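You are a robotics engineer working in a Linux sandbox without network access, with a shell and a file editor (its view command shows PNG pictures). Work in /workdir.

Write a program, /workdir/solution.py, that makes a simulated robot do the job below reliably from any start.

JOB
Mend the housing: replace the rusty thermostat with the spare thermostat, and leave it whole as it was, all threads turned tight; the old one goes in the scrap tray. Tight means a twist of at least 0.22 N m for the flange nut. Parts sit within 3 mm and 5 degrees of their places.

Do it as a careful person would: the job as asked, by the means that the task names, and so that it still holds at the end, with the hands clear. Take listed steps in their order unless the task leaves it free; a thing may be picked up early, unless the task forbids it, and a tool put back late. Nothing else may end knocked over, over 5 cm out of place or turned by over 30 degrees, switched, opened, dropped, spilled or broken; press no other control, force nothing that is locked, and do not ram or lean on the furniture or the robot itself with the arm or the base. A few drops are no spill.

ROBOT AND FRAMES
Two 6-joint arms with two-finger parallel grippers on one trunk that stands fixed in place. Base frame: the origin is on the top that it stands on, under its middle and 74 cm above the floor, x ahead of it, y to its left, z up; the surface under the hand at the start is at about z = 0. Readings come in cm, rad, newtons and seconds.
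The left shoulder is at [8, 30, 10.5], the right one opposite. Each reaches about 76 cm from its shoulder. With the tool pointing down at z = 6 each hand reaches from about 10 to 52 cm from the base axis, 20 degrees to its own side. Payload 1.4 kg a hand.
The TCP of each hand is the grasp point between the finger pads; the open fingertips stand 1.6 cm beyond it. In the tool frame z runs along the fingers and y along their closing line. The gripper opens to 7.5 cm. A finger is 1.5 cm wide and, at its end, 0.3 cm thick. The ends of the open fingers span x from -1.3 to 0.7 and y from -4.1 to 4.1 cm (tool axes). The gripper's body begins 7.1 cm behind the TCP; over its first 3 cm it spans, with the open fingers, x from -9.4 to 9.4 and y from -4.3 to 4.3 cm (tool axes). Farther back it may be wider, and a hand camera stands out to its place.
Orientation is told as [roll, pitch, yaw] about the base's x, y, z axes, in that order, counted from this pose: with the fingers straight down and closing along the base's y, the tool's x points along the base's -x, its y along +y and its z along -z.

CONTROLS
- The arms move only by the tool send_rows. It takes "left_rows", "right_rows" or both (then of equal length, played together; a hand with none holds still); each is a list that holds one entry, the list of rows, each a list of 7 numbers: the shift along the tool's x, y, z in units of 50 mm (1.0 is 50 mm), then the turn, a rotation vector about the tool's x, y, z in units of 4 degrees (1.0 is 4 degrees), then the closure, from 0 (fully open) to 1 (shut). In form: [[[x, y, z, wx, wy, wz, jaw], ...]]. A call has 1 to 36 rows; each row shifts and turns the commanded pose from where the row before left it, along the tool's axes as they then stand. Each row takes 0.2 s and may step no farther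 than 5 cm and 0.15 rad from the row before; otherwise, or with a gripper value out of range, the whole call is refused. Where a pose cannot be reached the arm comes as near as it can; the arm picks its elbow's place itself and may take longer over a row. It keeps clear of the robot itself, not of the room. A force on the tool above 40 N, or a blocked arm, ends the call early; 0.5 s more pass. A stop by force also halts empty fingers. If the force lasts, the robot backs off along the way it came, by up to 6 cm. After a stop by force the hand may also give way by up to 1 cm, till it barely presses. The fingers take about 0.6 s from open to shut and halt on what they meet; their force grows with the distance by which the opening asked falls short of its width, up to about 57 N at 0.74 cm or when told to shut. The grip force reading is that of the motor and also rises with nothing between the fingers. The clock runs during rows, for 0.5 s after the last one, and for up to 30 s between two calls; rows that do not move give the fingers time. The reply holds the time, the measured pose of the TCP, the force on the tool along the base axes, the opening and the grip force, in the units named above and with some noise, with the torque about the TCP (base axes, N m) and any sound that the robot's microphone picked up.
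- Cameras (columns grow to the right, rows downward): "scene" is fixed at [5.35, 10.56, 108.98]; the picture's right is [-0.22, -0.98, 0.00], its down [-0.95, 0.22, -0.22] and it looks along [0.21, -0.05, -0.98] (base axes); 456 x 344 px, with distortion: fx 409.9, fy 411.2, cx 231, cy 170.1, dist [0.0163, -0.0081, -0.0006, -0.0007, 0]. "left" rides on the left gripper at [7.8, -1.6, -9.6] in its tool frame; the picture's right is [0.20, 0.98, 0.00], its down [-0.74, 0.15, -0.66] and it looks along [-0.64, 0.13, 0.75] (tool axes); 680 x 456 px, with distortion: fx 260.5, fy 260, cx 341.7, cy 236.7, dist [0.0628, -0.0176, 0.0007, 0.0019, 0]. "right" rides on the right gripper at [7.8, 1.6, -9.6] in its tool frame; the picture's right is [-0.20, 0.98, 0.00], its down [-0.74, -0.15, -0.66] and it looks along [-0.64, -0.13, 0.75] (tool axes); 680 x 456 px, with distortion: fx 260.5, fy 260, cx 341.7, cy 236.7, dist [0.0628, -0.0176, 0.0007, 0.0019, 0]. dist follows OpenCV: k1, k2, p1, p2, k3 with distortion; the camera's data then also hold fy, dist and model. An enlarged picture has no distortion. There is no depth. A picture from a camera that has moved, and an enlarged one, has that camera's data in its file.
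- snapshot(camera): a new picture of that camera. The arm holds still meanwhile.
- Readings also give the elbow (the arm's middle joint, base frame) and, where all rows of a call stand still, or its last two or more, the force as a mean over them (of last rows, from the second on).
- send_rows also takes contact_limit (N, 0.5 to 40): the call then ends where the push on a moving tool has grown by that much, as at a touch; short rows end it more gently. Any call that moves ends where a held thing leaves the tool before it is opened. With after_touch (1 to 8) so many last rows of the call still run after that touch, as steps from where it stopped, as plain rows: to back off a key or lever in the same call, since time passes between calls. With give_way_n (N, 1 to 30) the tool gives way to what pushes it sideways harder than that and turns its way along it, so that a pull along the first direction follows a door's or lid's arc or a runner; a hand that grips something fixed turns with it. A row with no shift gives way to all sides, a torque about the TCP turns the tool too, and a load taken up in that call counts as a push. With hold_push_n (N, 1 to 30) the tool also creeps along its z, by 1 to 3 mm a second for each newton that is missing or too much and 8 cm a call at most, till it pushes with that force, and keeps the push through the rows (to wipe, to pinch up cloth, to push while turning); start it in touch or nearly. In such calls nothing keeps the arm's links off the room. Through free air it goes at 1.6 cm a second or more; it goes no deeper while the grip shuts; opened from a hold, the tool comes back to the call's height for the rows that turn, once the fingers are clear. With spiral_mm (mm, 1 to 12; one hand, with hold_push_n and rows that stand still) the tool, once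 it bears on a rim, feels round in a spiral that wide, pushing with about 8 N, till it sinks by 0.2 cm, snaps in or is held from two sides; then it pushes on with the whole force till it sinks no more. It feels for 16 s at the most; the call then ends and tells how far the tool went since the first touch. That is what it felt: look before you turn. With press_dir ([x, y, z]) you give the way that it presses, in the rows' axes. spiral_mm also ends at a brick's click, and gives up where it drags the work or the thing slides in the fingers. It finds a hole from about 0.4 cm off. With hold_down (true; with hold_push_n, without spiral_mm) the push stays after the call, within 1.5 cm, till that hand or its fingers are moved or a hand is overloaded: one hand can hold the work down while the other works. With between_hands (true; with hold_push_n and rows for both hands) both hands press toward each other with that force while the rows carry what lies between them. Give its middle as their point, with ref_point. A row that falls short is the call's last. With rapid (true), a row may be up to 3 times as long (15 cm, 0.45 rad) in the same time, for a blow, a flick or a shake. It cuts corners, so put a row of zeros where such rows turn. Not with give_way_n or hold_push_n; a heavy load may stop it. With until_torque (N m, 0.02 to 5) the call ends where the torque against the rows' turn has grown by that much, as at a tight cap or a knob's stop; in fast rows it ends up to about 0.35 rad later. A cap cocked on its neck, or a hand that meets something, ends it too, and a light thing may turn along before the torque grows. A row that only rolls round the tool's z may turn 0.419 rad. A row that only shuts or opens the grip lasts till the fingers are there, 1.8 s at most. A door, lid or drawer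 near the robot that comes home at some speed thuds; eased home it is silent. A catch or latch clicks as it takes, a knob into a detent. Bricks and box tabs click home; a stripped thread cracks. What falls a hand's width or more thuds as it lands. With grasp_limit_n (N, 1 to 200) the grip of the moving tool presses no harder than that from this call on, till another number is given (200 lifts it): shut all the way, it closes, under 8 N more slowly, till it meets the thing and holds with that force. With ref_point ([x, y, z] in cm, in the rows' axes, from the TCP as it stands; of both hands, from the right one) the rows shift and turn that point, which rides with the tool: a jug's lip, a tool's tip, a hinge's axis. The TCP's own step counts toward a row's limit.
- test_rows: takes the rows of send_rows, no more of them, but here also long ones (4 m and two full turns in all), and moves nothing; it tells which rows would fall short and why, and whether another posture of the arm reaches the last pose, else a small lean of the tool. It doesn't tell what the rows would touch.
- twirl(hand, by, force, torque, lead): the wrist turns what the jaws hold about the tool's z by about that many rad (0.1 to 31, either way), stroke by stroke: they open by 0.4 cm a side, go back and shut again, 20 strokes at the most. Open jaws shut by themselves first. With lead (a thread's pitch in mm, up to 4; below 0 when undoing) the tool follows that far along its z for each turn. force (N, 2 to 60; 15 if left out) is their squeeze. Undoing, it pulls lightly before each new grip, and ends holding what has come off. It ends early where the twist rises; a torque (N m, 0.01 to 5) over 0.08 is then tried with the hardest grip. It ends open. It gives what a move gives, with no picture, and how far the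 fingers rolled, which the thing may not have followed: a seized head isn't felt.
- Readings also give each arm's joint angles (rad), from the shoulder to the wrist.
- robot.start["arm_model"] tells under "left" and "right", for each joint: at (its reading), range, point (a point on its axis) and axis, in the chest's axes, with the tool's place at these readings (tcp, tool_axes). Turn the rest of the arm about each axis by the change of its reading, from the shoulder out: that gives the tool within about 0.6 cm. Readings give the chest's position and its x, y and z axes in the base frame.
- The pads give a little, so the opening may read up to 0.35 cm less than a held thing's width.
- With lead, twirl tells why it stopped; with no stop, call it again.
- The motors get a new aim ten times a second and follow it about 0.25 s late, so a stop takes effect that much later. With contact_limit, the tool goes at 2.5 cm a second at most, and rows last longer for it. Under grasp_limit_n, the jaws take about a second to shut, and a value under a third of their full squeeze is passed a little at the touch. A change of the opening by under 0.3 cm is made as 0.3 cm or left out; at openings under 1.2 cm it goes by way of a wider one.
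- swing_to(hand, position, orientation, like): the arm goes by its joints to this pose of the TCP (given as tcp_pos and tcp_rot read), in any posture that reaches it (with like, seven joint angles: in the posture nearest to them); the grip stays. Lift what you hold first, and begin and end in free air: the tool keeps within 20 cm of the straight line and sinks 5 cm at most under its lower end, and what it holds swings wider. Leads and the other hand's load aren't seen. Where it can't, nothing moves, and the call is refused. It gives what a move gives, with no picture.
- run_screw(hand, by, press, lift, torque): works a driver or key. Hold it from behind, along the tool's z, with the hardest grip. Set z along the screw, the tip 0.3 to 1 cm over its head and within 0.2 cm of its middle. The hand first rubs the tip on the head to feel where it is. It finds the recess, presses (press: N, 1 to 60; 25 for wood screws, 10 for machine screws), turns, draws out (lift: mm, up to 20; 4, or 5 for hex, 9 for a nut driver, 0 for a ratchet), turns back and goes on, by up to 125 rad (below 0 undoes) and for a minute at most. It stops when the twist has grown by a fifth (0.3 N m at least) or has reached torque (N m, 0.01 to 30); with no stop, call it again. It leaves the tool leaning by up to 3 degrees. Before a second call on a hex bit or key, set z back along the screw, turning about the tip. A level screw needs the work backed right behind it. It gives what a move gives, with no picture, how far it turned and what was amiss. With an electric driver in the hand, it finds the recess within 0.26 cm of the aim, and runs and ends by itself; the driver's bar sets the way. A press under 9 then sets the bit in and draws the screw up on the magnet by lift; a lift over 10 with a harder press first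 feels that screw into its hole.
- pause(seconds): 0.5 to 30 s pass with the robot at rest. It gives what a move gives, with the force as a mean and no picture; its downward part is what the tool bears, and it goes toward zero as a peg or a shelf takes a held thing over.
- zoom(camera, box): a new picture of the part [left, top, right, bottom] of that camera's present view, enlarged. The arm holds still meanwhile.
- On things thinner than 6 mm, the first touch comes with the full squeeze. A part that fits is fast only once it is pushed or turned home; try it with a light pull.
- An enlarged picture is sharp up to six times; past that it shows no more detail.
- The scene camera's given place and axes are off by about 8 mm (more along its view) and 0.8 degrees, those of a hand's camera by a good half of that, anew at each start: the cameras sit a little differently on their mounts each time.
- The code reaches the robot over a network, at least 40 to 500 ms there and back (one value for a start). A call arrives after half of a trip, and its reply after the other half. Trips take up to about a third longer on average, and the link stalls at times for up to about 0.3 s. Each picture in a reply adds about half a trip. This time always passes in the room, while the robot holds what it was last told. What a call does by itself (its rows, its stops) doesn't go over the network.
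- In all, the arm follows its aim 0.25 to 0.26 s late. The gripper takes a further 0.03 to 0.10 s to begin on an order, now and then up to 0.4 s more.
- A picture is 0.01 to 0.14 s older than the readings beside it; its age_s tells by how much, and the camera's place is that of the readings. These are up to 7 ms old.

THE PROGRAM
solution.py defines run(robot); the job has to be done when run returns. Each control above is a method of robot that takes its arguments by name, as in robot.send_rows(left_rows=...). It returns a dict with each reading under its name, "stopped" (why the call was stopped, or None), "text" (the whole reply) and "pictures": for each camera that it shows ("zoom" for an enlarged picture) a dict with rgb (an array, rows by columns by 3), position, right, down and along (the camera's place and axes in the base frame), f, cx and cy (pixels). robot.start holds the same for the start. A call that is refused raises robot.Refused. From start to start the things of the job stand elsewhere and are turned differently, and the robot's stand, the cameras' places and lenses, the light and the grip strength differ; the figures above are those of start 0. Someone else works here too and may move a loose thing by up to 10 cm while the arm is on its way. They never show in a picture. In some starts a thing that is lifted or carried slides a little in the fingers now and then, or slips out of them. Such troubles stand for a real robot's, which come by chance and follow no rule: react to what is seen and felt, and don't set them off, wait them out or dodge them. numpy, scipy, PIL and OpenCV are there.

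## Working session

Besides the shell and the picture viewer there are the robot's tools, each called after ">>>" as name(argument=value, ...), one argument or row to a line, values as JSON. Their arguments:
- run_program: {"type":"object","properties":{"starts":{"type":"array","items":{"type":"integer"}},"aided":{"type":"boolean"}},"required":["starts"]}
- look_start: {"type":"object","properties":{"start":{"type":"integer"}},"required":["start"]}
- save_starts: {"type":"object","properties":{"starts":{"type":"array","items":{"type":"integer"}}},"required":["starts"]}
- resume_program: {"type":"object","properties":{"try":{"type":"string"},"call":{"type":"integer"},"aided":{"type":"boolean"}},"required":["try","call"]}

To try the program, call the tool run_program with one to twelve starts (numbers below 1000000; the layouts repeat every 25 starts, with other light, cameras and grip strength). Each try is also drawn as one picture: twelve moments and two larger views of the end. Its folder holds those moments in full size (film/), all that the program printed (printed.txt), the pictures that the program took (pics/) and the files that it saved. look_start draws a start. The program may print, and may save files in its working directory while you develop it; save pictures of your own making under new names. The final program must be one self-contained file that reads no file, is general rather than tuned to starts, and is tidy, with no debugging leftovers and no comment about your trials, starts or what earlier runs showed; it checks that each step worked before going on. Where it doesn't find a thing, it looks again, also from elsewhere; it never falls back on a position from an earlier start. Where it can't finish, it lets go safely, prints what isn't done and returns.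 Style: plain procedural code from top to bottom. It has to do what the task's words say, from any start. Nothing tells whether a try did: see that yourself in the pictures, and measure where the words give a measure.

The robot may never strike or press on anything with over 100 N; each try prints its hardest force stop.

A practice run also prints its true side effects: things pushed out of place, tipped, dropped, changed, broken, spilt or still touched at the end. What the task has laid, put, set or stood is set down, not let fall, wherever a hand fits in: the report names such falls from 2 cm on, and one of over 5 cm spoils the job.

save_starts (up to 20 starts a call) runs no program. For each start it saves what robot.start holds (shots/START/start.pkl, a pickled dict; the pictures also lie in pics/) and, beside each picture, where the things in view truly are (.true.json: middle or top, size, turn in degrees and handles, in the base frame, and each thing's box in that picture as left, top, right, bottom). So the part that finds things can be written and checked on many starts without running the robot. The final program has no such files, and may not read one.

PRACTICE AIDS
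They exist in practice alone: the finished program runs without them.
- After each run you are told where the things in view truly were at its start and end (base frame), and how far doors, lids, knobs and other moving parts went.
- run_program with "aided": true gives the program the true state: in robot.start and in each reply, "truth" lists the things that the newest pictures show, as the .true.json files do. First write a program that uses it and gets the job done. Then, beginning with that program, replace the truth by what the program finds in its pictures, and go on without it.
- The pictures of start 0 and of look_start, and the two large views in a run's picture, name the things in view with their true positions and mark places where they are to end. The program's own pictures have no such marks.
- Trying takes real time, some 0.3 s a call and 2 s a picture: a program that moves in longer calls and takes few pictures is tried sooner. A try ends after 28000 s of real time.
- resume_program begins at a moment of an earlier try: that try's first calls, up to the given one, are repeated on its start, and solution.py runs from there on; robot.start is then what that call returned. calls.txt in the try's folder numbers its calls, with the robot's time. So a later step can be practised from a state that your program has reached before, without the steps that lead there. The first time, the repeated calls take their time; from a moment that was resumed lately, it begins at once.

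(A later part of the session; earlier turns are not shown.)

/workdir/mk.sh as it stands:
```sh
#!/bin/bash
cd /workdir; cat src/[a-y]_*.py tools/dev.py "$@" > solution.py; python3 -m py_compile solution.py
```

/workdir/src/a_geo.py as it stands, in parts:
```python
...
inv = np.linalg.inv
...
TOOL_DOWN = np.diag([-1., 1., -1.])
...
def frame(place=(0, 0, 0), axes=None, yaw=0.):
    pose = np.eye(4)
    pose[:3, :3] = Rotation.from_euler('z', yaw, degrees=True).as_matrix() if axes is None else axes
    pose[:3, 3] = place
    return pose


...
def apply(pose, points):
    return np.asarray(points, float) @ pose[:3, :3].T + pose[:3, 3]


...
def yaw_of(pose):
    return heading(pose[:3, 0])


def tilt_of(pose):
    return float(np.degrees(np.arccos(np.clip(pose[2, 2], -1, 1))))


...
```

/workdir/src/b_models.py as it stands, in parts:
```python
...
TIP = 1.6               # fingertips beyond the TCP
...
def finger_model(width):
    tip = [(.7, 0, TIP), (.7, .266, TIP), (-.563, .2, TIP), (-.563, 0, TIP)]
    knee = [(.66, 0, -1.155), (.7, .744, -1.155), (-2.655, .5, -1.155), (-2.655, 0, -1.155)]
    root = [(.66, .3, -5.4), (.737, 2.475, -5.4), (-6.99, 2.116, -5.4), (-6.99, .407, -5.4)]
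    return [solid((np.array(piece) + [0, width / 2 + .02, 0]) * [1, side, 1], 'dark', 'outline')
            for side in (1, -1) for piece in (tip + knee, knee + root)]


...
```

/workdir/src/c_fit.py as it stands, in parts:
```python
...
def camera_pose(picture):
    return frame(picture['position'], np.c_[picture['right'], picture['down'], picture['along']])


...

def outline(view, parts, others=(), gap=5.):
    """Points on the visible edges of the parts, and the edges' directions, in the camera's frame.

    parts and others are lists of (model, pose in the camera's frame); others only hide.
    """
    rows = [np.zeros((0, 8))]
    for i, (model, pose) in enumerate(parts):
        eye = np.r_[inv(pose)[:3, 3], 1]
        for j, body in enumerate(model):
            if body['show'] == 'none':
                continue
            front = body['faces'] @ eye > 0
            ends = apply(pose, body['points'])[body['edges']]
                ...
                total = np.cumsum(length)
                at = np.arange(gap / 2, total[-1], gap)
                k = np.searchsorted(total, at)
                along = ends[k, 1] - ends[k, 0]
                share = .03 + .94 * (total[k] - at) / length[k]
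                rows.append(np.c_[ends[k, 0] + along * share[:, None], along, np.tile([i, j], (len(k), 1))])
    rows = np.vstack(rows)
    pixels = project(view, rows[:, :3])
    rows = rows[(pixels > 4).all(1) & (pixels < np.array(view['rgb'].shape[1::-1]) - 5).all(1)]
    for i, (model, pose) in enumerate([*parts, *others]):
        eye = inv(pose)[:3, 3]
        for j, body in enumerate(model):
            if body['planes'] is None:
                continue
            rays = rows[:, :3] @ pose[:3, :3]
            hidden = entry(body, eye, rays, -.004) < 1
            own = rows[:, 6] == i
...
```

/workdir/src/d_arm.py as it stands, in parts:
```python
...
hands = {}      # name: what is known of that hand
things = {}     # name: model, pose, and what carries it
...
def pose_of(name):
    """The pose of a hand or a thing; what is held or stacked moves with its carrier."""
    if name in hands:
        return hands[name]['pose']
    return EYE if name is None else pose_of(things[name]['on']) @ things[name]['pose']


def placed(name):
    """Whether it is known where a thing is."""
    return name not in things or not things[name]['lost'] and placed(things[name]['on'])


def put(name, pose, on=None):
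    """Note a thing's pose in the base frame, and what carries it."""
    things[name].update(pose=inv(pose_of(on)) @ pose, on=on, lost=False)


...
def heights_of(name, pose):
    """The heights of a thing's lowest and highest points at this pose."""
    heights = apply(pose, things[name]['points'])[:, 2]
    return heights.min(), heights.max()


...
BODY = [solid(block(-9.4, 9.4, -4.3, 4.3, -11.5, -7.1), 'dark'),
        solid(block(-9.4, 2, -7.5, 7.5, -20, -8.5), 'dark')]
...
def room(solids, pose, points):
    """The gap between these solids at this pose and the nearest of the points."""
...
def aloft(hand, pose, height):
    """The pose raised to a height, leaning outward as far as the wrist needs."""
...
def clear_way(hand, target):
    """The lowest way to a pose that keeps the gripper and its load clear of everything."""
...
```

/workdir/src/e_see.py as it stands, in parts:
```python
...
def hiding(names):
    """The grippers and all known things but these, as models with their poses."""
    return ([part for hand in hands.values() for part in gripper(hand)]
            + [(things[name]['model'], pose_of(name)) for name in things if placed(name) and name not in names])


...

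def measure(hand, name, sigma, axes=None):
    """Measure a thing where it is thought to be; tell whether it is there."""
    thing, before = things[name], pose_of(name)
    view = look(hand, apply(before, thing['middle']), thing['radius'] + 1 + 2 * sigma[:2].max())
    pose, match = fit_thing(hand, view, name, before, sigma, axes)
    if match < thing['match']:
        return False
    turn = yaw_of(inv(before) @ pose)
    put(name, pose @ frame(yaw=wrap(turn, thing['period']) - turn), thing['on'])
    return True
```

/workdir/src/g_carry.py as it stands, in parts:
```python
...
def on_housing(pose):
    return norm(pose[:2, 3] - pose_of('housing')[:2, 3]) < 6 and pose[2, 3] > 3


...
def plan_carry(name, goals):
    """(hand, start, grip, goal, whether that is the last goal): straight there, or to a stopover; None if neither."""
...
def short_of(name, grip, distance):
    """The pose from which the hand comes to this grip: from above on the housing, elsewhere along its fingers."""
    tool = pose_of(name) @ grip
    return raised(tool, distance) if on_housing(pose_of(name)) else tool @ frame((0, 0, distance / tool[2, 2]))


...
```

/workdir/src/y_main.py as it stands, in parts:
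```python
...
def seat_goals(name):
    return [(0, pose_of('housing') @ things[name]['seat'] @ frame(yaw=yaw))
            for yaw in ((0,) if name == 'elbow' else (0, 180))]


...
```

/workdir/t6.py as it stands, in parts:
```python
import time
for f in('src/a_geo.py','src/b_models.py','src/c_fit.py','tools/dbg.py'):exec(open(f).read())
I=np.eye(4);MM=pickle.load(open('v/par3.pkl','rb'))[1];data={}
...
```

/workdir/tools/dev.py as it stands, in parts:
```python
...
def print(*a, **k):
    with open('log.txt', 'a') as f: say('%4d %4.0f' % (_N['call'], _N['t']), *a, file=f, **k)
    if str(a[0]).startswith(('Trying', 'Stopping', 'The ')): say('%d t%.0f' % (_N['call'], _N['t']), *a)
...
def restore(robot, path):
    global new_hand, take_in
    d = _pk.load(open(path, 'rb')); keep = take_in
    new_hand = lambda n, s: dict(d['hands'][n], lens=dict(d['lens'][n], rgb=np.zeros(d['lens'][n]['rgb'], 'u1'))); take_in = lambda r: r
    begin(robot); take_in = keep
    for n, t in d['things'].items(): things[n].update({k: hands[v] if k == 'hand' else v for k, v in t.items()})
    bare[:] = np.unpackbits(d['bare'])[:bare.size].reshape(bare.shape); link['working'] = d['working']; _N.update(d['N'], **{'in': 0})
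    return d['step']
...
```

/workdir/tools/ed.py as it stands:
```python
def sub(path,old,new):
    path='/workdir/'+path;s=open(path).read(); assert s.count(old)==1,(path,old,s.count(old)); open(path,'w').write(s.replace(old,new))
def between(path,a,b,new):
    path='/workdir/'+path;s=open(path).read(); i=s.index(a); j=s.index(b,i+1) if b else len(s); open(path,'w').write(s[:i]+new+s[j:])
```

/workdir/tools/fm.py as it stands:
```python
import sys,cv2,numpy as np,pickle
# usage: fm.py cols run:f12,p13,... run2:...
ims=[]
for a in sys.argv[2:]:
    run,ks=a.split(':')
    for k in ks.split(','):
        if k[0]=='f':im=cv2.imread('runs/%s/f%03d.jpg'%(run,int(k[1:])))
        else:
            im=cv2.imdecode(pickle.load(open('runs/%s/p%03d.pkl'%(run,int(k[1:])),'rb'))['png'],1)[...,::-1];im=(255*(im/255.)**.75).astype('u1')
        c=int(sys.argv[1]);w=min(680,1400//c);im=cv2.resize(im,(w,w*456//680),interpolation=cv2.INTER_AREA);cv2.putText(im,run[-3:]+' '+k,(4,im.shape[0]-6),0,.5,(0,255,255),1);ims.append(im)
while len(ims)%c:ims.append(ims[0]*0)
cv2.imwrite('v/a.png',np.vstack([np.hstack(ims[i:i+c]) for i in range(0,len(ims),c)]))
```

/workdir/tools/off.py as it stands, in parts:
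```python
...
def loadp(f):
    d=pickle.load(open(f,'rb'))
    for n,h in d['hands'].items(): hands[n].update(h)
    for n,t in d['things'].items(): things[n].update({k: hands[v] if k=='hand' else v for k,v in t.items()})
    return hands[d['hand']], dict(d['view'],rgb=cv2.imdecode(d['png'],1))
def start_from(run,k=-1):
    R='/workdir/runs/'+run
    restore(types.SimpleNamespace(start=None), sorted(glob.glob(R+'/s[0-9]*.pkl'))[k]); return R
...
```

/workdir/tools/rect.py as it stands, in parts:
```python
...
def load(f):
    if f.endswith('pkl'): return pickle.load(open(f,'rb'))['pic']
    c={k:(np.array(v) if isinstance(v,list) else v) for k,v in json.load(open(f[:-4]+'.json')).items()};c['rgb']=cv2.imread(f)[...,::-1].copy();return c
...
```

```bash
cd /workdir && python3 - <<'E'
import cv2,numpy as np,glob
fs=sorted(glob.glob('runs/034_start143/film/*.png'))
ims=[cv2.imread(fs[k]) for k in (0,5,6,7)]
print(ims[0].shape)
ims=[cv2.resize(i,(700,int(700*i.shape[0]/i.shape[1])),interpolation=cv2.INTER_AREA) for i in ims]
cv2.imwrite('v/b.png',np.vstack([np.hstack(ims[:2]),np.hstack(ims[2:])]))
E
grep -n " f13[0-9]\| f12[0-9]" runs/034_start143/log.txt | cut -c1-120 | tail -20; ls runs/034_start143/p*.pkl | wc -l
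```

```text
(400, 640, 3)
218: 453  691   loc right True f120 m0.87 [ 0.11 -0.05  0.05] [ 0.1 -0.2 -0.2]
219: 454  691   meas gasket rest True f121 m0.78 [ 0.   -0.02  0.06] [-0.1 -0.4  0.1] -> [ -7.92 -20.06   0.  ] yaw 0.1 
220: 455  691   meas gasket True f122 m0.72 [-0.01 -0.   -0.  ] [ 0.1  0.  -0. ] -> [ -7.89 -20.09   5.42] yaw -0.0 tilt
222: 457  694   meas gasket True f123 m0.73 [ 0.    0.02 -0.02] [ 0.  -0.1  0.1] -> [ -7.96 -20.04   2.34] yaw 0.1 tilt 
226: 463  699   loc right True f124 m0.87 [-0.01  0.06  0.01] [0.1 0.1 0.1]
227: 464  699   meas gasket True f125 m0.73 [-0.03  0.06  0.19] [-0.1  1.2 -0.5] -> [ -8.   -19.95   1.3 ] yaw 0.1 tilt 
233: 469  710   loc left True f126 m0.79 [-0.18  0.15 -0.01] [0.3 0.1 0.1]
234: 470  710   meas old thermostat True f127 m0.50 [ 0.02 -0.03 -0.03] [-0.  -0.1  1.3] -> [ 0.02 -0.03  3.44] yaw -88.
236: 472  711   loc left True f128 m0.78 [-0.23  0.06  0.03] [-0.1 -0.   0. ]
237: 473  711   meas old thermostat True f129 m0.49 [-0.03 -0.04 -0.04] [ 0.   0.2 -0.6] -> [-0.01 -0.07  3.4 ] yaw -89.
239: 481  718   loc left True f130 m0.79 [-0.14  0.07  0.01] [-0. -0.  0.]
240: 482  718   meas old thermostat True f131 m0.64 [0.03 0.03 0.01] [ 0.4 -0.1 -0.1] -> [ 0.03 -0.04  3.41] yaw -89.4 t
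243: 487  724   meas old thermostat True f132 m0.63 [-0.06  0.11  0.07] [-0.  -0.2  2. ] -> [-0.05  0.21  6.96] yaw -87.
248: 490  731   meas tray True f133 m0.91 [-0.05  0.1   0.24] [ 0.3 -0.4 -0.5] -> [-5.19 37.77  0.16] yaw 122.6 tilt 0.6
249: 491  731   meas old thermostat True f134 m0.64 [ 0.  0. -0.] [ 0.1  0.1 -1.3] -> [-5.29 37.73  5.35] yaw 1.5 tilt 1
251: 493  733   meas old thermostat True f135 m0.58 [0.01 0.01 0.01] [ 0.2 -0.3 -0.3] -> [-5.31 37.78  1.7 ] yaw 2.1 til
255: 500  740   meas old thermostat True f136 m0.60 [ 0.08  0.07 -0.05] [0.2 0.6 0.6] -> [-5.16 37.87  0.46] yaw 3.3 til
261: 504  746   loc left True f137 m0.79 [-0.07  0.26  0.02] [ 0.  -0.1  0. ]
262: 505  746   meas spare thermostat False f138 m0.04 [0. 0. 0.] [0. 0. 0.] -> [-16.2   10.2   -0.14] yaw -89.6 tilt 0.
263: 506  746   meas spare thermostat False f139 m0.04 [0. 0. 0.] [0. 0. 0.] -> [-16.2   10.2   -0.14] yaw -89.6 tilt 0.
278
```

View /workdir/v/b.png

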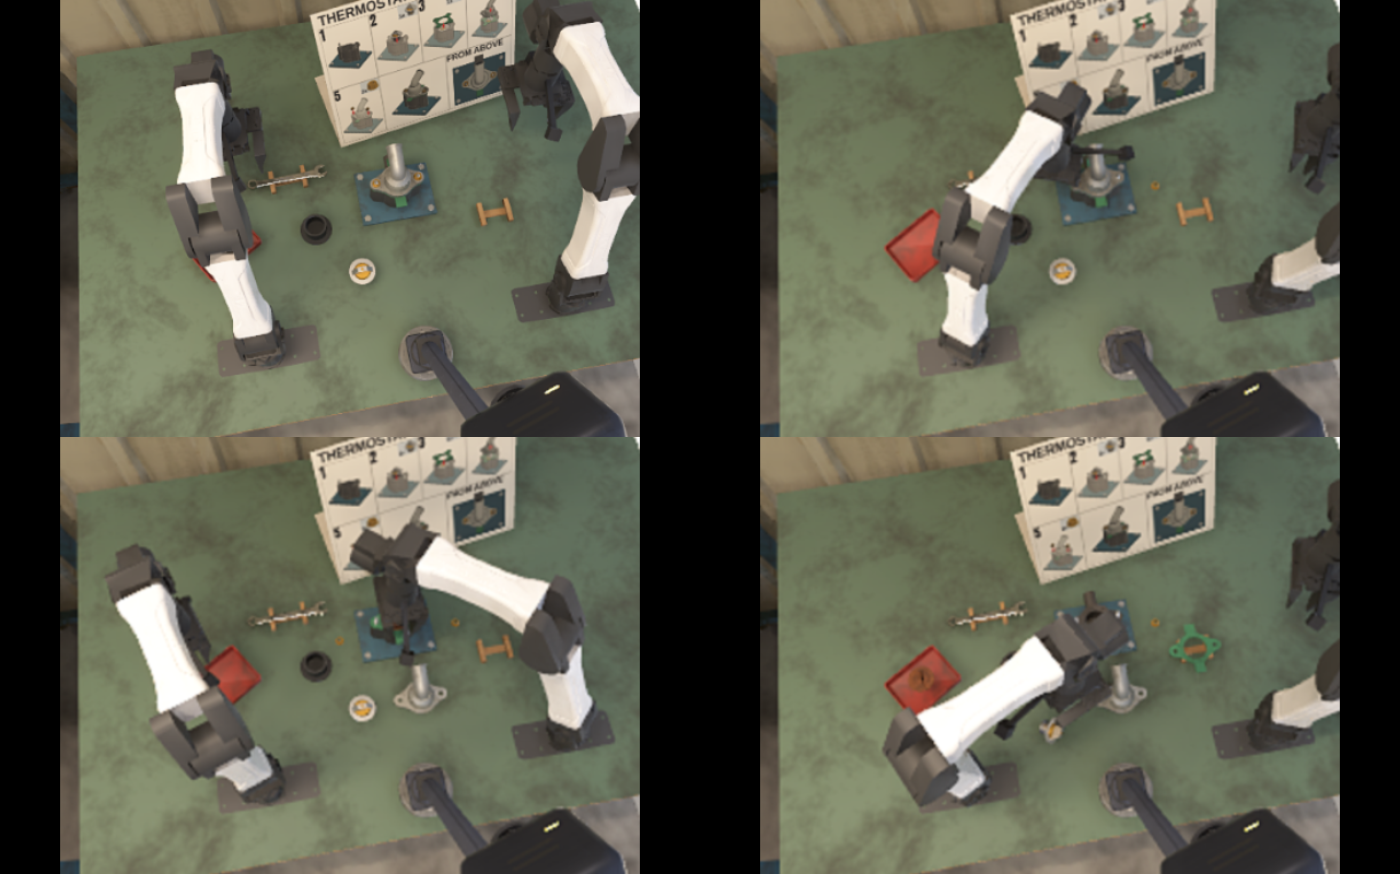

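```bash
cd /workdir && ls runs/034_start143/pics | wc -l; ls runs/034_start143/pics | sed -n '1,6p'; sed -n '495,515p' runs/034_start143/calls.txt | cut -c1-260; python3 tools/fm.py 3 034_start143:f126,f133,f137,f138,f139,f140,f171,f177,f178
```

```text
562
000_left.json
000_left.png
000_right.json
000_right.png
000_scene.json
000_scene.png
495 735.2 s swing_to
496 737.0 s send_rows
497 737.8 s send_rows
498 738.8 s send_rows
499 740.1 s send_rows
500 740.2 s zoom
501 741.4 s send_rows
502 745.2 s send_rows
503 746.0 s swing_to
504 746.0 s zoom
505 746.3 s zoom
506 746.6 s zoom
507 748.4 s send_rows
508 749.8 s send_rows
509 750.6 s swing_to
510 750.6 s zoom
511 751.0 s zoom
512 751.4 s zoom
513 763.0 s send_rows
514 765.6 s send_rows
515 766.4 s swing_to
```

View /workdir/v/a.png

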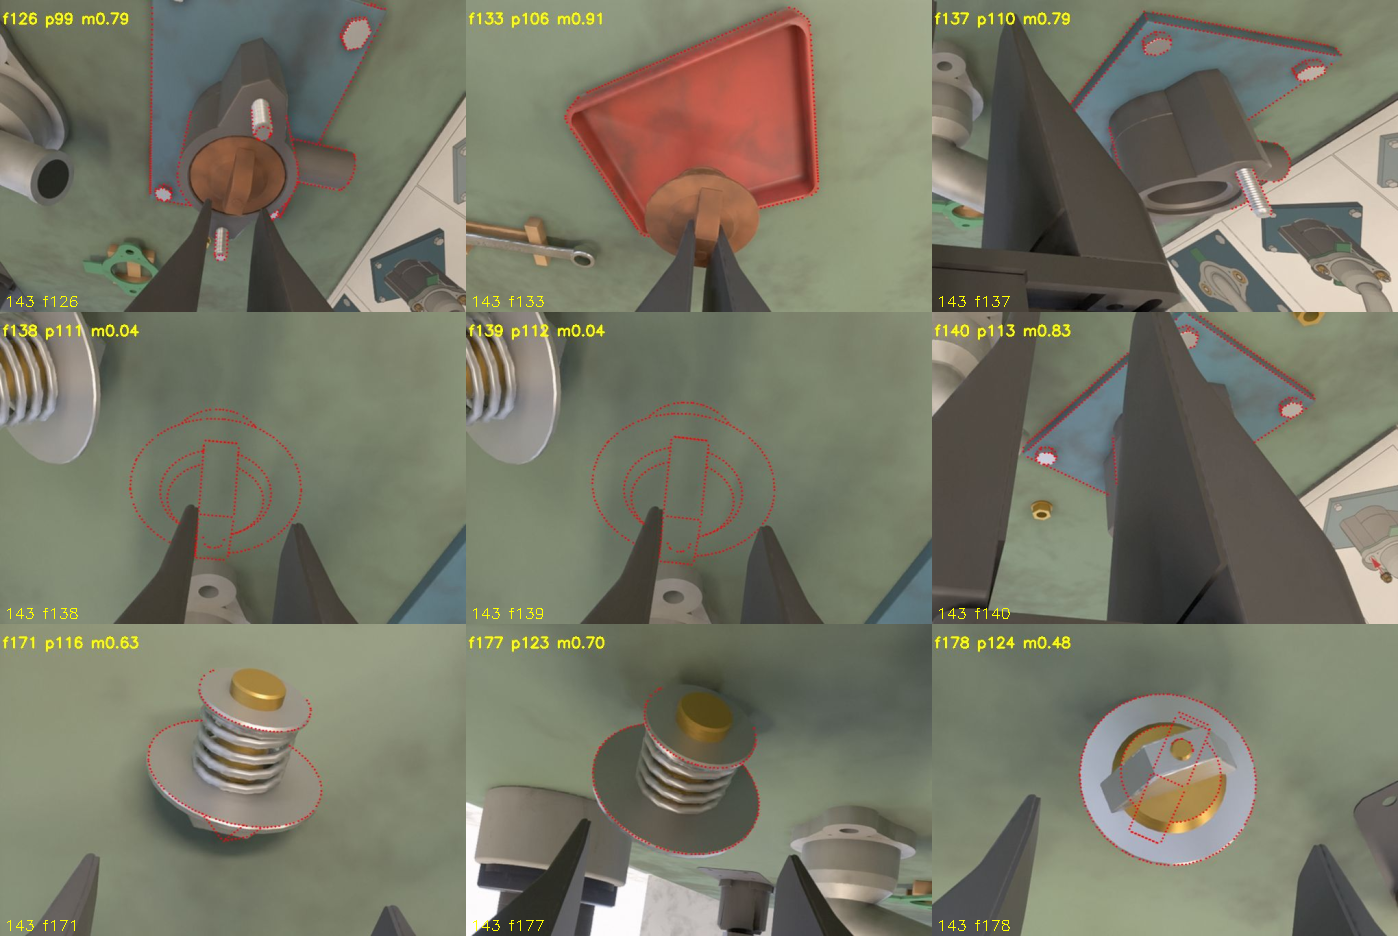

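```bash
cd /workdir && ls runs/034_start143/pics | sed -n '200,240p' | grep png | tr '\n' ' '; cat runs/034_start143/pics/000_scene.json | head -c 300; python3 - <<'E'
import pickle,numpy as np,os
os.makedirs('/tmp/w',exist_ok=True); os.chdir('/tmp/w')
exec(open('/workdir/tools/off.py').read())
R='/workdir/runs/034_start143'
restore(types.SimpleNamespace(start=None), R+'/s0500.pkl')
h=hands['left']; name='spare thermostat'
print(pose_of(name)[:3,3], h['pose'][:3,3], yaw_of(h['pose']@frame(axes=TOOL_DOWN)))
hand,start,grip,goal,last=plan_carry(name,seat_goals(name)); put(name,start)
thing=things[name]
over = max(heights_of(name, pose_of(name))[1] + 1.2, 5.5) + TIP - (pose_of(name) @ grip)[2, 3]
tg=aloft(hand, short_of(name, grip, over), 0)
for p in clear_way(hand,tg):
    print(p[:3,3], round(yaw_of(p@frame(axes=TOOL_DOWN))), round(tilt_of(p@frame(axes=TOOL_DOWN))), round(room(BODY+finger_model(2.4),p,apply(pose_of(name),thing['points'])),2))
E
```

```text
402_zoom.png 403_zoom.png 428_zoom.png 429_zoom.png 430_zoom.png 432_zoom.png 438_zoom.png 439_zoom.png 445_zoom.png 446_zoom.png 449_zoom.png 450_zoom.png 452_zoom.png 453_zoom.png 459_zoom.png 460_zoom.png 461_zoom.png 463_zoom.png 466_zoom.png 467_zoom.png 468_zoom.png {"position": [-6.86, 14.06, 110.01], "right": [-0.1796, -0.9837, 0.0], "down": [-0.9299, 0.1698, -0.3262], "along": [0.3209, -0.0586, -0.9453], "f": 423.1, "cx": 231.0, "cy": 170.1, "fy": 424.5, "dist": [0.0163, -0.0081, -0.0006, -0.0007, 0], "model": "radial", "age_s": 0.042}[16.9   9.07 -0.14] [26.93 36.85  8.29] 4.035796313882581
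plan spare thermostat left tool [-16.18  10.45   5.21] yaw -89.6 tilt 9.8 goal [33.36 -0.7   3.47] -89 True 0.2s
[26.93 36.85 10.  ] 4 9 6.0
[27.57 34.56 10.  ] -3 9 6.0
[27.97 32.22 10.  ] -10 9 6.0
[28.13 29.85 10.  ] -17 9 6.0
[28.03 27.47 10.  ] -24 9 6.0
[27.7  25.1   9.99] -32 9 6.0
[27.11 22.78  9.98] -39 9 6.0
[26.29 20.53  9.98] -46 9 6.0
[25.24 18.37  9.97] -53 9 6.0
[23.97 16.32  9.96] -60 9 6.0
[22.49 14.42  9.95] -67 9 5.44
[20.81 12.67  9.94] -74 9 3.79
[18.96 11.11  9.94] -81 9 3.66
[16.95  9.74  9.93] -88 10 3.49
[16.9   9.74  7.63] -88 10 1.22
```

```bash
cd /workdir && awk '$1>=445 && $1<=490' runs/034_start144/log.txt | grep -v "loc \|CHECK" | cut -c1-190; awk '$1>=705 && $1<=730' runs/034_start145/log.txt | cut -c1-220; python3 tools/fm.py 3 034_start139:f124,f125,f176,f177,f178,f183
```

```text
 446  672 move r [ 4.04  0.13 10.31] yaw 3.2 tilt 18.8 F [4.1 3.2 1.1] T [0.02 0.14 0.09] w 3.42
 448  672   meas gasket True f113 m0.73 [-0.03 -0.01 -0.01] [-0.2  0.1 -0.1] -> [-0.01 -0.04  7.52] yaw -0.4 tilt 10.3
 450  675 move r [4.07 0.21 8.76] yaw 3.2 tilt 18.8 F [-6.5 -5.5 -2.7] T [ 0.02  0.   -0.05] w 3.42
 452  675   meas gasket True f116 m0.74 [0.01 0.   0.04] [-0. -0. -0.] -> [-0.   -0.04  7.57] yaw -0.4 tilt 10.4
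 455  679 move r [4.09 0.16 8.75] yaw 3.2 tilt 18.6 F [-1.6 -2.   0.1] T [-0.04  0.   -0.07] w 3.42
 457  684 move r [ 4.18  0.48 11.81] yaw 3.6 tilt 18.8 F [-3.3 -3.9 -1.8] T [ 0.06 -0.07 -0.02] w 0.0
 457  684 Trying again: the fingers don't have the gasket
 461  689 travel r [-5.46 -4.43 16.93] yaw 39.1 tilt 4.1 F [0.8 2.2 1.1] T [-0.02  0.05  0.  ] w 2.0
 464  689 spot gasket f118-145 (array([36.23, -2.28,  1.97]), -8, 'tilt', 25)
 464  689 plan gasket None 0.5s
 464  689 standing right take [5.4  3.49 4.  ] yaw 109.5 tilt 13.2 ('goal', '[ -2.42 -33.1    0.24] yaw -126.7 tilt 0.8', 'tool', '[ -2.99 -35.97   1.73] yaw -3.7 tilt 16.0') 0.3s
 467  706 travel r [4.65 3.77 7.08] yaw 109.7 tilt 13.5 F [-3.6 -5.7 -0.5] T [ 0.01 -0.02  0.  ] w 2.29
 469  706   meas gasket False f147 m0.22 [0. 0. 0.] [0. 0. 0.] -> [3.09 2.34 1.97] yaw -11.6 tilt 25.4
 469  706 Trying again: the gasket isn't where it was
 472  712 travel r [-5.33 -4.53 17.15] yaw 38.6 tilt 4.4 F [-2.5 -2.8 -3.7] T [ 0.02 -0.07  0.04] w 2.29
 477  712 spot gasket f149-208 None
 478  712 plan gasket right tool [-4.71 -0.03  7.98] yaw -0.8 tilt 0.3 goal [ 26.62 -25.34   1.16] -176 True 0.4s
 481  742 travel r [-4.65  0.01 10.35] yaw -0.5 tilt 0.1 F [-3.2 -1.1 -1.5] T [-0.02 -0.02 -0.06] w 3.39
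 483  742   meas gasket True f247 m0.71 [-0.02  0.09  0.03] [ 0.1  0.1 -0.1] -> [-0.03 -0.    6.64] yaw 179.1 tilt 0.3
 488  747 move r [-4.73  0.03  9.55] yaw -0.9 tilt 0.4 F [-2.  -2.6 -1.5] T [ 0.02 -0.02  0.01] w 3.39
 490  747   meas gasket True f250 m0.71 [-0.   -0.02  0.01] [-0.1 -0.  -0.1] -> [-0.03 -0.03  6.65] yaw 179.0 tilt 0.3
 706 1125 turn to 60 z8.36 r [ 0.04  4.5  10.1 ] yaw 60.3 tilt 0.2 F [-1.7 -0.8  0. ] T [-0.07 -0.06  0.06] w 1.48
 708 1128 lifts_off False r [ 0.07  4.5  10.18] yaw 60.3 tilt 0.3 F [5.5 2.5 2.2] T [0.   0.12 0.  ] w 1.47
 708 1128 CHECK tighten
 711 1136 turn to 60 z8.34 r [ 0.02  4.44 10.22] yaw 60.1 tilt 0.4 F [-1.   0.8  2. ] T [0.03 0.02 0.06] w 1.2
 714 1141 STOP stopped in row 1 (right hand): the force on the tool passed its limit at 40 N (the readings are from after the stop); the commanded pose is now the measured one []
 714 1141 turn to 60 z8.34 r [-0.27  4.39 10.26] yaw 119.9 tilt 0.3 F [-1.9 -1.  -0.8] T [-0.03 -0.03  0.04] w 1.2
 715 1143 turn to 118 z8.34 r [-0.22  4.37 10.26] yaw 118.6 tilt 0.4 F [-2.9 -0.4  0.3] T [-0.03 -0.03  0.04] w 1.2
 716 1144 turn to 117 z8.34 r [-0.2   4.37 10.28] yaw 117.2 tilt 0.3 F [0.7 1.3 0.6] T [-0.05  0.04  0.04] w 1.2
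 717 1145 turn to 115 z8.33 r [-0.2   4.36 10.25] yaw 115.5 tilt 0.4 F [-3.2  0.2 -0.1] T [-0.05 -0.15  0.1 ] w 1.2
 718 1146 turn to 114 z8.33 r [-0.18  4.4  10.25] yaw 114.3 tilt 0.2 F [-2.  -2.6 -0.4] T [0.1  0.07 0.  ] w 1.2
 719 1148 turn to 112 z8.33 r [-0.17  4.38 10.25] yaw 112.6 tilt 0.2 F [-1.8 -1.1 -0.1] T [ 0.01  0.11 -0.01] w 1.2
 720 1149 turn to 111 z8.33 r [-0.19  4.39 10.25] yaw 111.3 tilt 0.1 F [-2.1 -0.6  1.1] T [-0.03  0.    0.04] w 1.2
 721 1150 turn to 109 z8.33 r [-0.19  4.41 10.25] yaw 109.7 tilt 0.0 F [-2.9 -0.5 -1. ] T [ 0.03 -0.07  0.05] w 1.2
 722 1151 turn to 108 z8.33 r [-0.17  4.4  10.28] yaw 108.1 tilt 0.3 F [1.  1.6 1.8] T [0.   0.09 0.05] w 1.2
 723 1153 turn to 106 z8.33 r [-0.17  4.46 10.23] yaw 106.6 tilt 0.4 F [-3.9 -1.6 -0.3] T [ 0.17 -0.09  0.03] w 1.2
 724 1154 turn to 105 z8.33 r [-0.17  4.5  10.25] yaw 105.2 tilt 0.3 F [4.  2.7 1.4] T [0.01 0.16 0.03] w 1.2
 725 1155 turn to 103 z8.33 r [-0.14  4.46 10.25] yaw 103.8 tilt 0.4 F [3.4 2.5 1.5] T [-0.09  0.    0.08] w 1.2
 726 1156 turn to 102 z8.33 r [-0.15  4.45 10.23] yaw 102.5 tilt 0.4 F [-0.5 -1.4 -0.3] T [0.02 0.04 0.05] w 1.2
 727 1157 turn to 100 z8.33 r [-0.14  4.47 10.23] yaw 100.5 tilt 0.2 F [0.  0.6 1.6] T [-0.13 -0.01  0.04] w 1.2
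 728 1159 turn to 99 z8.33 r [-0.14  4.45 10.22] yaw 99.1 tilt 0.3 F [-5.2 -2.7 -0.5] T [-0.01 -0.07  0.04] w 1.2
 729 1160 turn to 97 z8.33 r [-0.1   4.45 10.23] yaw 97.7 tilt 0.2 F [-0.8 -0.9 -0.2] T [0.   0.02 0.1 ] w 1.2
 730 1161 turn to 96 z8.33 r [-0.11  4.47 10.23] yaw 96.3 tilt 0.3 F [-2.4 -1.3 -0.3] T [ 0.02 -0.01  0.08] w 1.2
```

View /workdir/v/a.png

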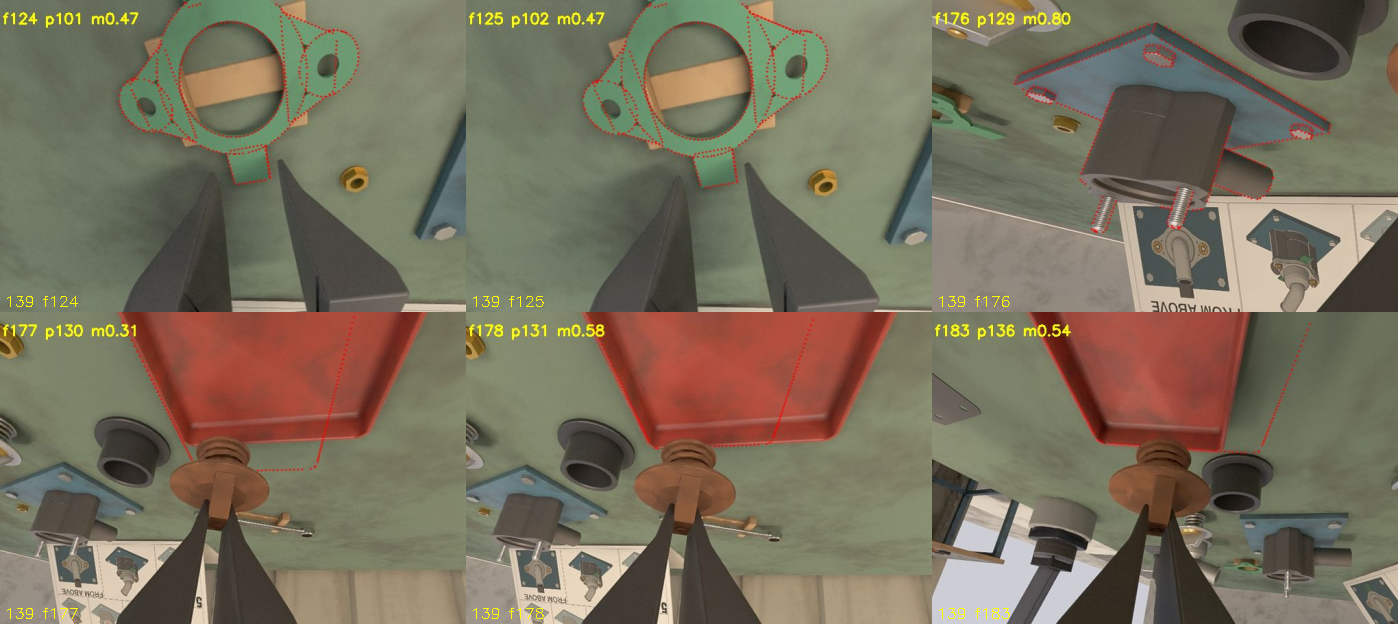

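```bash
cd /workdir && grep -h "spot tray" runs/034_*/log.txt runs/025_*/log.txt | cut -c1-120; grep -c "" /dev/null; cd /tmp/w && python3 - <<'E'
exec(open('/workdir/tools/off.py').read())
R=start_from('034_start139',0)
for k in (20,60,101,150,200):
    hand,view=loadp(R+'/p%03d.pkl'%k)
    dev=lambda p: np.abs(p[:3,:3].T@p[:3,:3]-np.eye(3)).max()
    print(k,'%.1e %.1e %.1e'%(dev(hand['pose']),dev(hand['mount']),dev(hand['chest'])),{n:'%.0e'%dev(pose_of(n)) for n in things})
E
cd /workdir; grep -n "spot tray" runs/034_start139/log.txt
```

```text
  25   27 spot tray f14-14 None
  30   37 spot tray f17-17 (array([28.32, 19.97, -0.01]), 74, 'tilt', 1)
  24   21 spot tray f13-13 (array([23.52, 22.17, -0.43]), 57, 'tilt', 0)
  25   26 spot tray f14-14 (array([26.46, 20.14,  0.35]), 163, 'tilt', 1)
  46   47 spot tray f24-24 (array([32.47, 36.1 ,  0.01]), 68, 'tilt', 0)
  25   25 spot tray f10-10 (array([30.97, 12.66,  0.25]), 78, 'tilt', 0)
  27   22 spot tray f16-16 (array([14.54, 12.17, -0.02]), 107, 'tilt', 2)
  46   47 spot tray f24-24 (array([27.24, 36.83, -0.08]), 125, 'tilt', 1)
  25   19 spot tray f14-14 (array([28.08, 24.26,  0.56]), 88, 'tilt', 1)
  25   24 spot tray f14-14 (array([15.43,  8.57, -0.1 ]), 115, 'tilt', 0)
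  25   19 spot tray f14-14 (array([27.29, 22.95,  0.2 ]), 119, 'tilt', 1)
  46   53 spot tray f24-24 (array([32.66, 33.66, -0.03]), 80, 'tilt', 0)
  25   26 spot tray f14-14 (array([22.87, 23.22,  0.01]), 63, 'tilt', 0)
  24   27 spot tray f7-7 (array([23.17, 20.78,  0.09]), 103)
  25   22 spot tray f13-13 None
  30   31 spot tray f15-15 None
  48   58 spot tray f21-21 (array([27.25, 19.28,  0.04]), 67)
  25   20 spot tray f13-13 (array([27.35, 20.38,  0.46]), 58)
  24   20 spot tray f7-7 (array([29.71, 20.78,  0.27]), 103)
  26   19 spot tray f14-14 (array([29.59, 16.84,  0.06]), 104)
  25   26 spot tray f13-13 (array([28.32, 20.71,  0.35]), 88)
  25   23 spot tray f13-13 (array([29.54, 25.79,  0.56]), 63)
  24   21 spot tray f12-12 (array([24.29, 22.51,  0.38]), 84)
  46   56 spot tray f19-19 (array([27.61, 25.61, -0.13]), 80)
  26   22 spot tray f14-14 (array([26.87, 17.22,  0.2 ]), 63)
  25   24 spot tray f13-13 (array([15.5 ,  7.05, -0.2 ]), 121)
  25   21 spot tray f13-13 (array([26.53, 21.74,  0.32]), 101)
0
20 2.3e-04 1.9e-04 0.0e+00 {'housing': '1e-16', 'gasket rest': '3e-16', 'tray': '4e-16', 'gasket': '1e-16', 'elbow': '1e-16', 'right nut': '1e-16', 'left nut': '1e-16', 'spare thermostat': '1e-16', 'old thermostat': '1e-16'}
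60 2.5e-04 1.8e-04 0.0e+00 {'housing': '1e-16', 'gasket rest': '3e-16', 'tray': '4e-16', 'gasket': '1e-16', 'elbow': '1e-16', 'right nut': '9e-05', 'left nut': '2e-17', 'spare thermostat': '1e-16', 'old thermostat': '1e-16'}
101 1.6e-04 1.8e-04 0.0e+00 {'housing': '1e-16', 'gasket rest': '3e-16', 'tray': '4e-16', 'gasket': '6e-04', 'elbow': '2e-04', 'right nut': '9e-05', 'left nut': '2e-04', 'spare thermostat': '1e-16', 'old thermostat': '1e-16'}
150 1.4e-04 1.8e-04 0.0e+00 {'housing': '1e-16', 'gasket rest': '3e-16', 'tray': '7e-16', 'gasket': '3e-04', 'elbow': '2e-04', 'right nut': '9e-05', 'left nut': '2e-04', 'spare thermostat': '3e-04', 'old thermostat': '8e-04'}
200 1.3e-04 1.8e-04 0.0e+00 {'housing': '1e-16', 'gasket rest': '3e-16', 'tray': '7e-16', 'gasket': '4e-04', 'elbow': '3e-04', 'right nut': '9e-05', 'left nut': '2e-04', 'spare thermostat': '3e-04', 'old thermostat': '8e-04'}
8:  25   26 spot tray f14-14 (array([26.46, 20.14,  0.35]), 163, 'tilt', 1)
```

```bash
cd /workdir && cp -r src old/src5 && python3 - <<'E'
exec(open('/workdir/tools/ed.py').read())
sub('src/c_fit.py',"""    return frame(picture['position'], np.c_[picture['right'], picture['down'], picture['along']])
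""","""    axes = Rotation.from_matrix(np.c_[picture['right'], picture['down'], picture['along']])
    return frame(picture['position'], axes.as_matrix())
""")
sub('src/c_fit.py','''def outline(view, parts, others=(), gap=5.):
    """Points on the visible edges of the parts, and the edges' directions, in the camera's frame.

    parts and others are lists of (model, pose in the camera's frame); others only hide.
    """''','''def outline(view, parts, others=(), gap=5., border=4):
    """Points on the visible edges of the parts, and the edges' directions, in the camera's frame.

    parts and others are lists of (model, pose in the camera's frame); others only hide.
    The points lie gap pixels apart, and border pixels inside the picture.
    """''')
sub('src/c_fit.py',"rows = rows[(pixels > 4).all(1) & (pixels < np.array(view['rgb'].shape[1::-1]) - 5).all(1)]",
"rows = rows[(pixels > border).all(1) & (pixels < np.array(view['rgb'].shape[1::-1]) - 1 - border).all(1)]")
sub('src/e_see.py','''def measure(hand, name''','''def exposure(hand, view, name, pose):
    """The share of a thing's edges at this pose that lie in the picture and aren't hidden by other things."""
    camera = inv(hand['pose'] @ hand['mount'])
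    own = [(things[name]['model'], camera @ pose)]
    others = [(model, camera @ where) for model, where in hiding([name])]
    return len(outline(view, own, others)[0]) / max(len(outline(view, own, border=-np.inf)[0]), 1)


def measure(hand, name''')
E
./mk.sh; cd /tmp/w; cat > ex.py <<'E'
exec(open('/workdir/tools/off.py').read())
import re,collections
# exposure of each thing at its believed pose in the survey and in look pictures
res=collections.defaultdict(list)
for run in sorted(glob.glob('/workdir/runs/034_*')+glob.glob('/workdir/runs/025_*')):
    R=start_from(os.path.basename(run),1)
    final={n:pose_of(n) for n in ('tray','gasket rest','spare thermostat','housing')}
    seen=set()
    out=[]
    prev=None
    for k in range(1,60):
        f=R+'/p%03d.pkl'%k
        hand,view=loadp(f)
        for n in ('tray','gasket rest','spare thermostat','housing'):
            if placed(n) and n not in seen:
                seen.add(n); h2,v2=loadp(R+'/p%03d.pkl'%(k-1)); out.append('%s p%d %.2f'%(n,k-1,exposure(h2,v2,n,final[n]))); loadp(f)
        if len(seen)==4: break
    print(run[-3:],out)
E
python3 ex.py
```

```text
125 ['housing p8 0.95', 'gasket rest p11 0.98', 'tray p12 0.79', 'spare thermostat p23 1.00']
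126 ['housing p8 0.92', 'gasket rest p11 0.45', 'spare thermostat p12 1.00', 'tray p25 1.00']
127 ['housing p8 0.96', 'gasket rest p11 0.78', 'spare thermostat p12 1.00', 'tray p13 0.48']
128 ['housing p8 0.98', 'tray p12 0.47', 'gasket rest p18 1.00', 'spare thermostat p25 1.00']
129 ['housing p8 0.96', 'gasket rest p12 0.17', 'spare thermostat p13 1.00', 'tray p14 0.44']
130 ['housing p8 1.00', 'gasket rest p11 0.45', 'spare thermostat p12 1.00', 'tray p13 0.48']
131 ['housing p8 0.95', 'gasket rest p11 0.85', 'spare thermostat p12 1.00', 'tray p13 0.38']
132 ['housing p8 1.00', 'spare thermostat p11 1.00', 'tray p12 0.71', 'gasket rest p17 1.00']
133 ['housing p8 0.96', 'gasket rest p11 0.88', 'spare thermostat p12 1.00', 'tray p23 0.81']
134 ['housing p8 0.99', 'gasket rest p12 0.28', 'spare thermostat p13 1.00', 'tray p14 0.58']
135 ['housing p8 0.96', 'spare thermostat p12 1.00', 'tray p13 1.00', 'gasket rest p18 1.00']
136 ['housing p8 1.00', 'gasket rest p11 0.69', 'spare thermostat p12 1.00', 'tray p13 0.64']
137 ['housing p8 0.98', 'gasket rest p11 0.65', 'spare thermostat p12 1.00', 'tray p16 1.00']
138 ['housing p8 0.99', 'spare thermostat p11 0.90', 'tray p12 0.81', 'gasket rest p17 1.00']
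139 ['housing p8 0.95', 'gasket rest p11 0.85', 'spare thermostat p12 0.87', 'tray p13 0.31']
140 ['housing p8 0.83', 'gasket rest p11 1.00', 'spare thermostat p12 1.00', 'tray p23 0.41']
141 ['housing p9 0.97', 'tray p13 0.47', 'gasket rest p18 1.00', 'spare thermostat p21 1.00']
142 ['housing p8 0.94', 'gasket rest p13 0.12', 'spare thermostat p14 1.00', 'tray p15 1.00']
143 ['housing p8 0.72', 'gasket rest p11 1.00', 'spare thermostat p12 1.00', 'tray p23 0.41']
144 ['housing p8 0.85', 'gasket rest p11 1.00', 'spare thermostat p12 1.00', 'tray p13 0.53']
145 ['housing p8 0.95', 'spare thermostat p12 1.00', 'tray p13 1.00', 'gasket rest p20 1.00']
146 ['housing p8 0.99', 'gasket rest p11 0.90', 'spare thermostat p12 1.00', 'tray p13 0.46']
147 ['housing p8 0.77', 'gasket rest p11 1.00', 'spare thermostat p12 0.91', 'tray p23 0.75']
148 ['housing p8 0.98', 'gasket rest p11 0.14', 'spare thermostat p12 1.00', 'tray p13 0.59']
```

```bash
cd /tmp/w; cat > ex2.py <<'E'
exec(open('/workdir/tools/off.py').read())
import re,collections
# exposure of every find after the survey: the first picture in which a lost thing is placed again
for run in sorted(glob.glob('/workdir/runs/03[0-4]_*')+glob.glob('/workdir/runs/02[5-9]_*')):
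    if not glob.glob(run+'/s[0-9]*.pkl'): continue
    try: R=start_from(os.path.basename(run),0)
    except Exception as e: print(run,e); continue
    fs=sorted(glob.glob(R+'/p[0-9]*.pkl'),key=lambda f:int(os.path.basename(f)[1:-4])); prev=None; out=[]
    for f in fs:
        d=pickle.load(open(f,'rb'))
        if prev is not None:
            for n,t in d['things'].items():
                if prev[1]['things'][n]['lost'] and not t['lost'] and int(os.path.basename(f)[1:-4])>32:
                    loadp(f); pose=pose_of(n); on=t['on']; h,v=loadp(prev[0])
                    out.append('%s %s %s%.2f'%(n,os.path.basename(prev[0])[:-4],'H' if on_housing(pose) else '',exposure(h,v,n,pose)))
        prev=(f,d)
    if out: print(run[-14:],out)
R=start_from('034_start143',0)
for n in ('old thermostat','gasket'):
    hand,view=loadp(R+'/p100.pkl'); print(n,exposure(hand,view,n,pose_of('housing')@things[n]['seat']))
E
python3 ex2.py; sed -n 1,60p /workdir/tools/fake.py
```

```text
s/025_start125 ['old thermostat p116 1.00', 'old thermostat p126 1.00']
s/025_start130 ['left nut p235 H0.83', 'left nut p244 H0.82', 'left nut p253 H0.80']
/026_start1003 ['right nut p048 1.00', 'left nut p075 1.00']
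/026_start1012 ['right nut p045 1.00', 'left nut p097 1.00', 'left nut p111 1.00', 'elbow p140 0.99']
/026_start1015 ['right nut p048 1.00', 'left nut p078 1.00', 'elbow p125 0.98', 'elbow p145 0.91', 'gasket p161 1.00']
/026_start1019 ['right nut p046 1.00', 'left nut p095 1.00', 'elbow p125 0.95']
/030_start1003 ['elbow p118 0.12', 'elbow p123 0.99', 'gasket p144 1.00', 'old thermostat p176 1.00', 'spare thermostat p194 1.00', 'spare thermostat p208 1.00', 'gasket p259 1.00', 'elbow p283 0.09', 'elbow p288 1.00', 'left nut p326 1.00', 'left nut p334 1.00', 'right nut p373 1.00']
/031_start1012 ['old thermostat p206 0.84', 'spare thermostat p228 1.00', 'gasket p266 1.00', 'elbow p292 0.43', 'elbow p300 0.76', 'elbow p308 0.02', 'elbow p312 0.77', 'elbow p320 0.68', 'elbow p329 0.53', 'elbow p338 0.57']
/032_start1015 ['old thermostat p198 1.00', 'spare thermostat p216 1.00', 'gasket p241 1.00', 'elbow p274 0.98', 'left nut p311 1.00', 'right nut p369 1.00']
/033_start1019 ['old thermostat p166 0.93', 'spare thermostat p195 H0.19', 'gasket p235 1.00', 'elbow p261 0.92', 'left nut p303 1.00', 'left nut p308 1.00', 'left nut p313 1.00', 'left nut p318 1.00', 'left nut p323 1.00', 'left nut p328 1.00', 'left nut p333 1.00']
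s/034_start139 ['gasket rest p098 0.41', 'gasket p105 1.00', 'gasket rest p116 0.41']
s/034_start140 ['gasket rest p100 0.26', 'elbow p160 0.95']
s/034_start142 ['gasket p094 0.05', 'gasket p099 0.06', 'gasket p104 0.06', 'gasket p110 0.06', 'gasket p115 0.06', 'gasket p121 0.06', 'gasket p126 0.06', 'gasket p131 0.06', 'gasket p138 0.07', 'gasket p143 0.06', 'gasket p148 0.06']
s/034_start143 ['spare thermostat p115 1.00', 'spare thermostat p130 H0.03', 'spare thermostat p147 1.00', 'spare thermostat p160 1.00']
s/034_start144 ['gasket p093 0.07', 'gasket p101 H0.93']
old thermostat 0.3938223938223938
gasket 0.762982689747004
"""A kinematic stand-in for the robot, to catch slips in the code before a real try."""
import pickle,json,glob,sys,os,numpy as np
from scipy.spatial.transform import Rotation as Rot
D=np.diag([-1.,1,-1])
class Fake:
    Refused=ValueError
    def __init__(s,n):
        s.start=pickle.load(open('/workdir/shots/%d/start.pkl'%n,'rb'));T={}
        for f in glob.glob('/workdir/shots/%d/pics/*.true.json'%n):
            for t in json.load(open(f))['things']:T[t['name']]=t
        s.T=T;s.P={};s.M={};s.w={'left':7.5,'right':7.5};s.t=0;s.torque=0
        for h in s.w:
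            P=np.eye(4);P[:3,3]=s.start[h+'_tcp_pos'];P[:3,:3]=Rot.from_euler('xyz',s.start[h+'_tcp_rot']).as_matrix()@D;s.P[h]=P
            c=s.start['pictures'][h];C=np.eye(4);C[:3,:]=np.c_[c['right'],c['down'],c['along'],c['position']];s.M[h]=np.linalg.inv(P)@C
    def send_rows(s,**k):
        for h in s.w:
            for r in k.get(h+'_rows',[[]])[0]:
                r=np.array(r);assert np.linalg.norm(r[:3])<=1 and np.radians(np.linalg.norm(r[3:6])*4)<=.15 and 0<=r[6]<=1
                T=np.eye(4);T[:3,3]=r[:3]*5;T[:3,:3]=Rot.from_rotvec(np.radians(r[3:6]*4)).as_matrix();s.P[h]=s.P[h]@T;s.w[h]=max(1.2,7.5*(1-r[6]));s.t+=.2
        s.t+=.8;o=dict(t=round(s.t,1),stopped=None,text='')
        for h in s.w:o.update({h+'_tcp_pos':s.P[h][:3,3],h+'_tcp_rot':Rot.from_matrix(s.P[h][:3,:3]@D).as_euler('xyz'),h+'_width':s.w[h],h+'_contact_force':[0,0,0],h+'_torque':[0,0,.5],h+'_joint angles':np.insert(G['joints_for'](G['hands'][h],s.P[h]),2,0)})
        if 'until_torque' in k and any(t['on']=='housing' and t['pose'][2,3]<7.8 and t.get('hand') and np.linalg.norm(t['hand']['pose'][:2,3]-G['pose_of'](n)[:2,3])<1 for n,t in G['things'].items()):o['stopped']='torque'
        return o
    def swing_to(s,hand,position,orientation,like=None):
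        P=np.eye(4);P[:3,3]=position;P[:3,:3]=Rot.from_euler('xyz',orientation).as_matrix()@D;s.P[hand]=P
        return s.send_rows()
    def pause(s,seconds):return s.send_rows()
    def zoom(s,camera,box):
        c=dict(s.start['pictures'][camera])
        if camera!='scene':C=s.P[camera]@s.M[camera];c.update(right=C[:3,0],down=C[:3,1],along=C[:3,2],position=C[:3,3])
        return dict(pictures=dict(zoom=c))
if __name__=='__main__':
    os.makedirs('/tmp/fake/'+sys.argv[1],exist_ok=True);os.chdir('/tmp/fake/'+sys.argv[1]);os.system('rm -f *')
    G={};exec(compile(open('/workdir/solution.py').read(),'solution.py','exec'),G);R=Fake(int(sys.argv[1]));frame=G['frame']
    G['fit']=lambda shots,pose,sigma,starts=60:(pose,.8)
    G['has_load']=lambda h,n:True;G['gasket_clings']=lambda h:False
    G['_pk']=type('x',(),dict(dump=staticmethod(lambda *a:0)))
    def spot(h,v,n,*a):
        k={'housing':'green gasket','tray':'scrap tray'}.get(n,n);t=R.T.get(k) or dict(centre=np.array(R.T['green gasket']['centre'])+(-8,-20,0),yaw=-90)
        return frame(np.array(t['centre'])*[1,1,0],yaw=t['yaw']+90*(n in('housing','gasket rest')))
    G['spot']=spot;B=G['BENCH'];free=(np.abs(B[...,1])<46)&(B[...,0]>12)&(B[...,0]<44)
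    for t in R.T.values():
        if 'centre' in t:free&=(np.abs(G['apply'](np.linalg.inv(frame(t['centre'],yaw=t['yaw'])),B)[...,:2])>np.array(t['size'][:2])/2).any(-1)
    G['from_above']=lambda *a:dict(bench=free,any=free)
    _l=G['lifts_off'];G['lifts_off']=lambda h,n:G['height_of'](n)>8.585 and _l(h,n)
    G['press_down']=lambda h,t:G['move'](h,t,.1)
    G['LAG']*=0
    G['run'](R)
```

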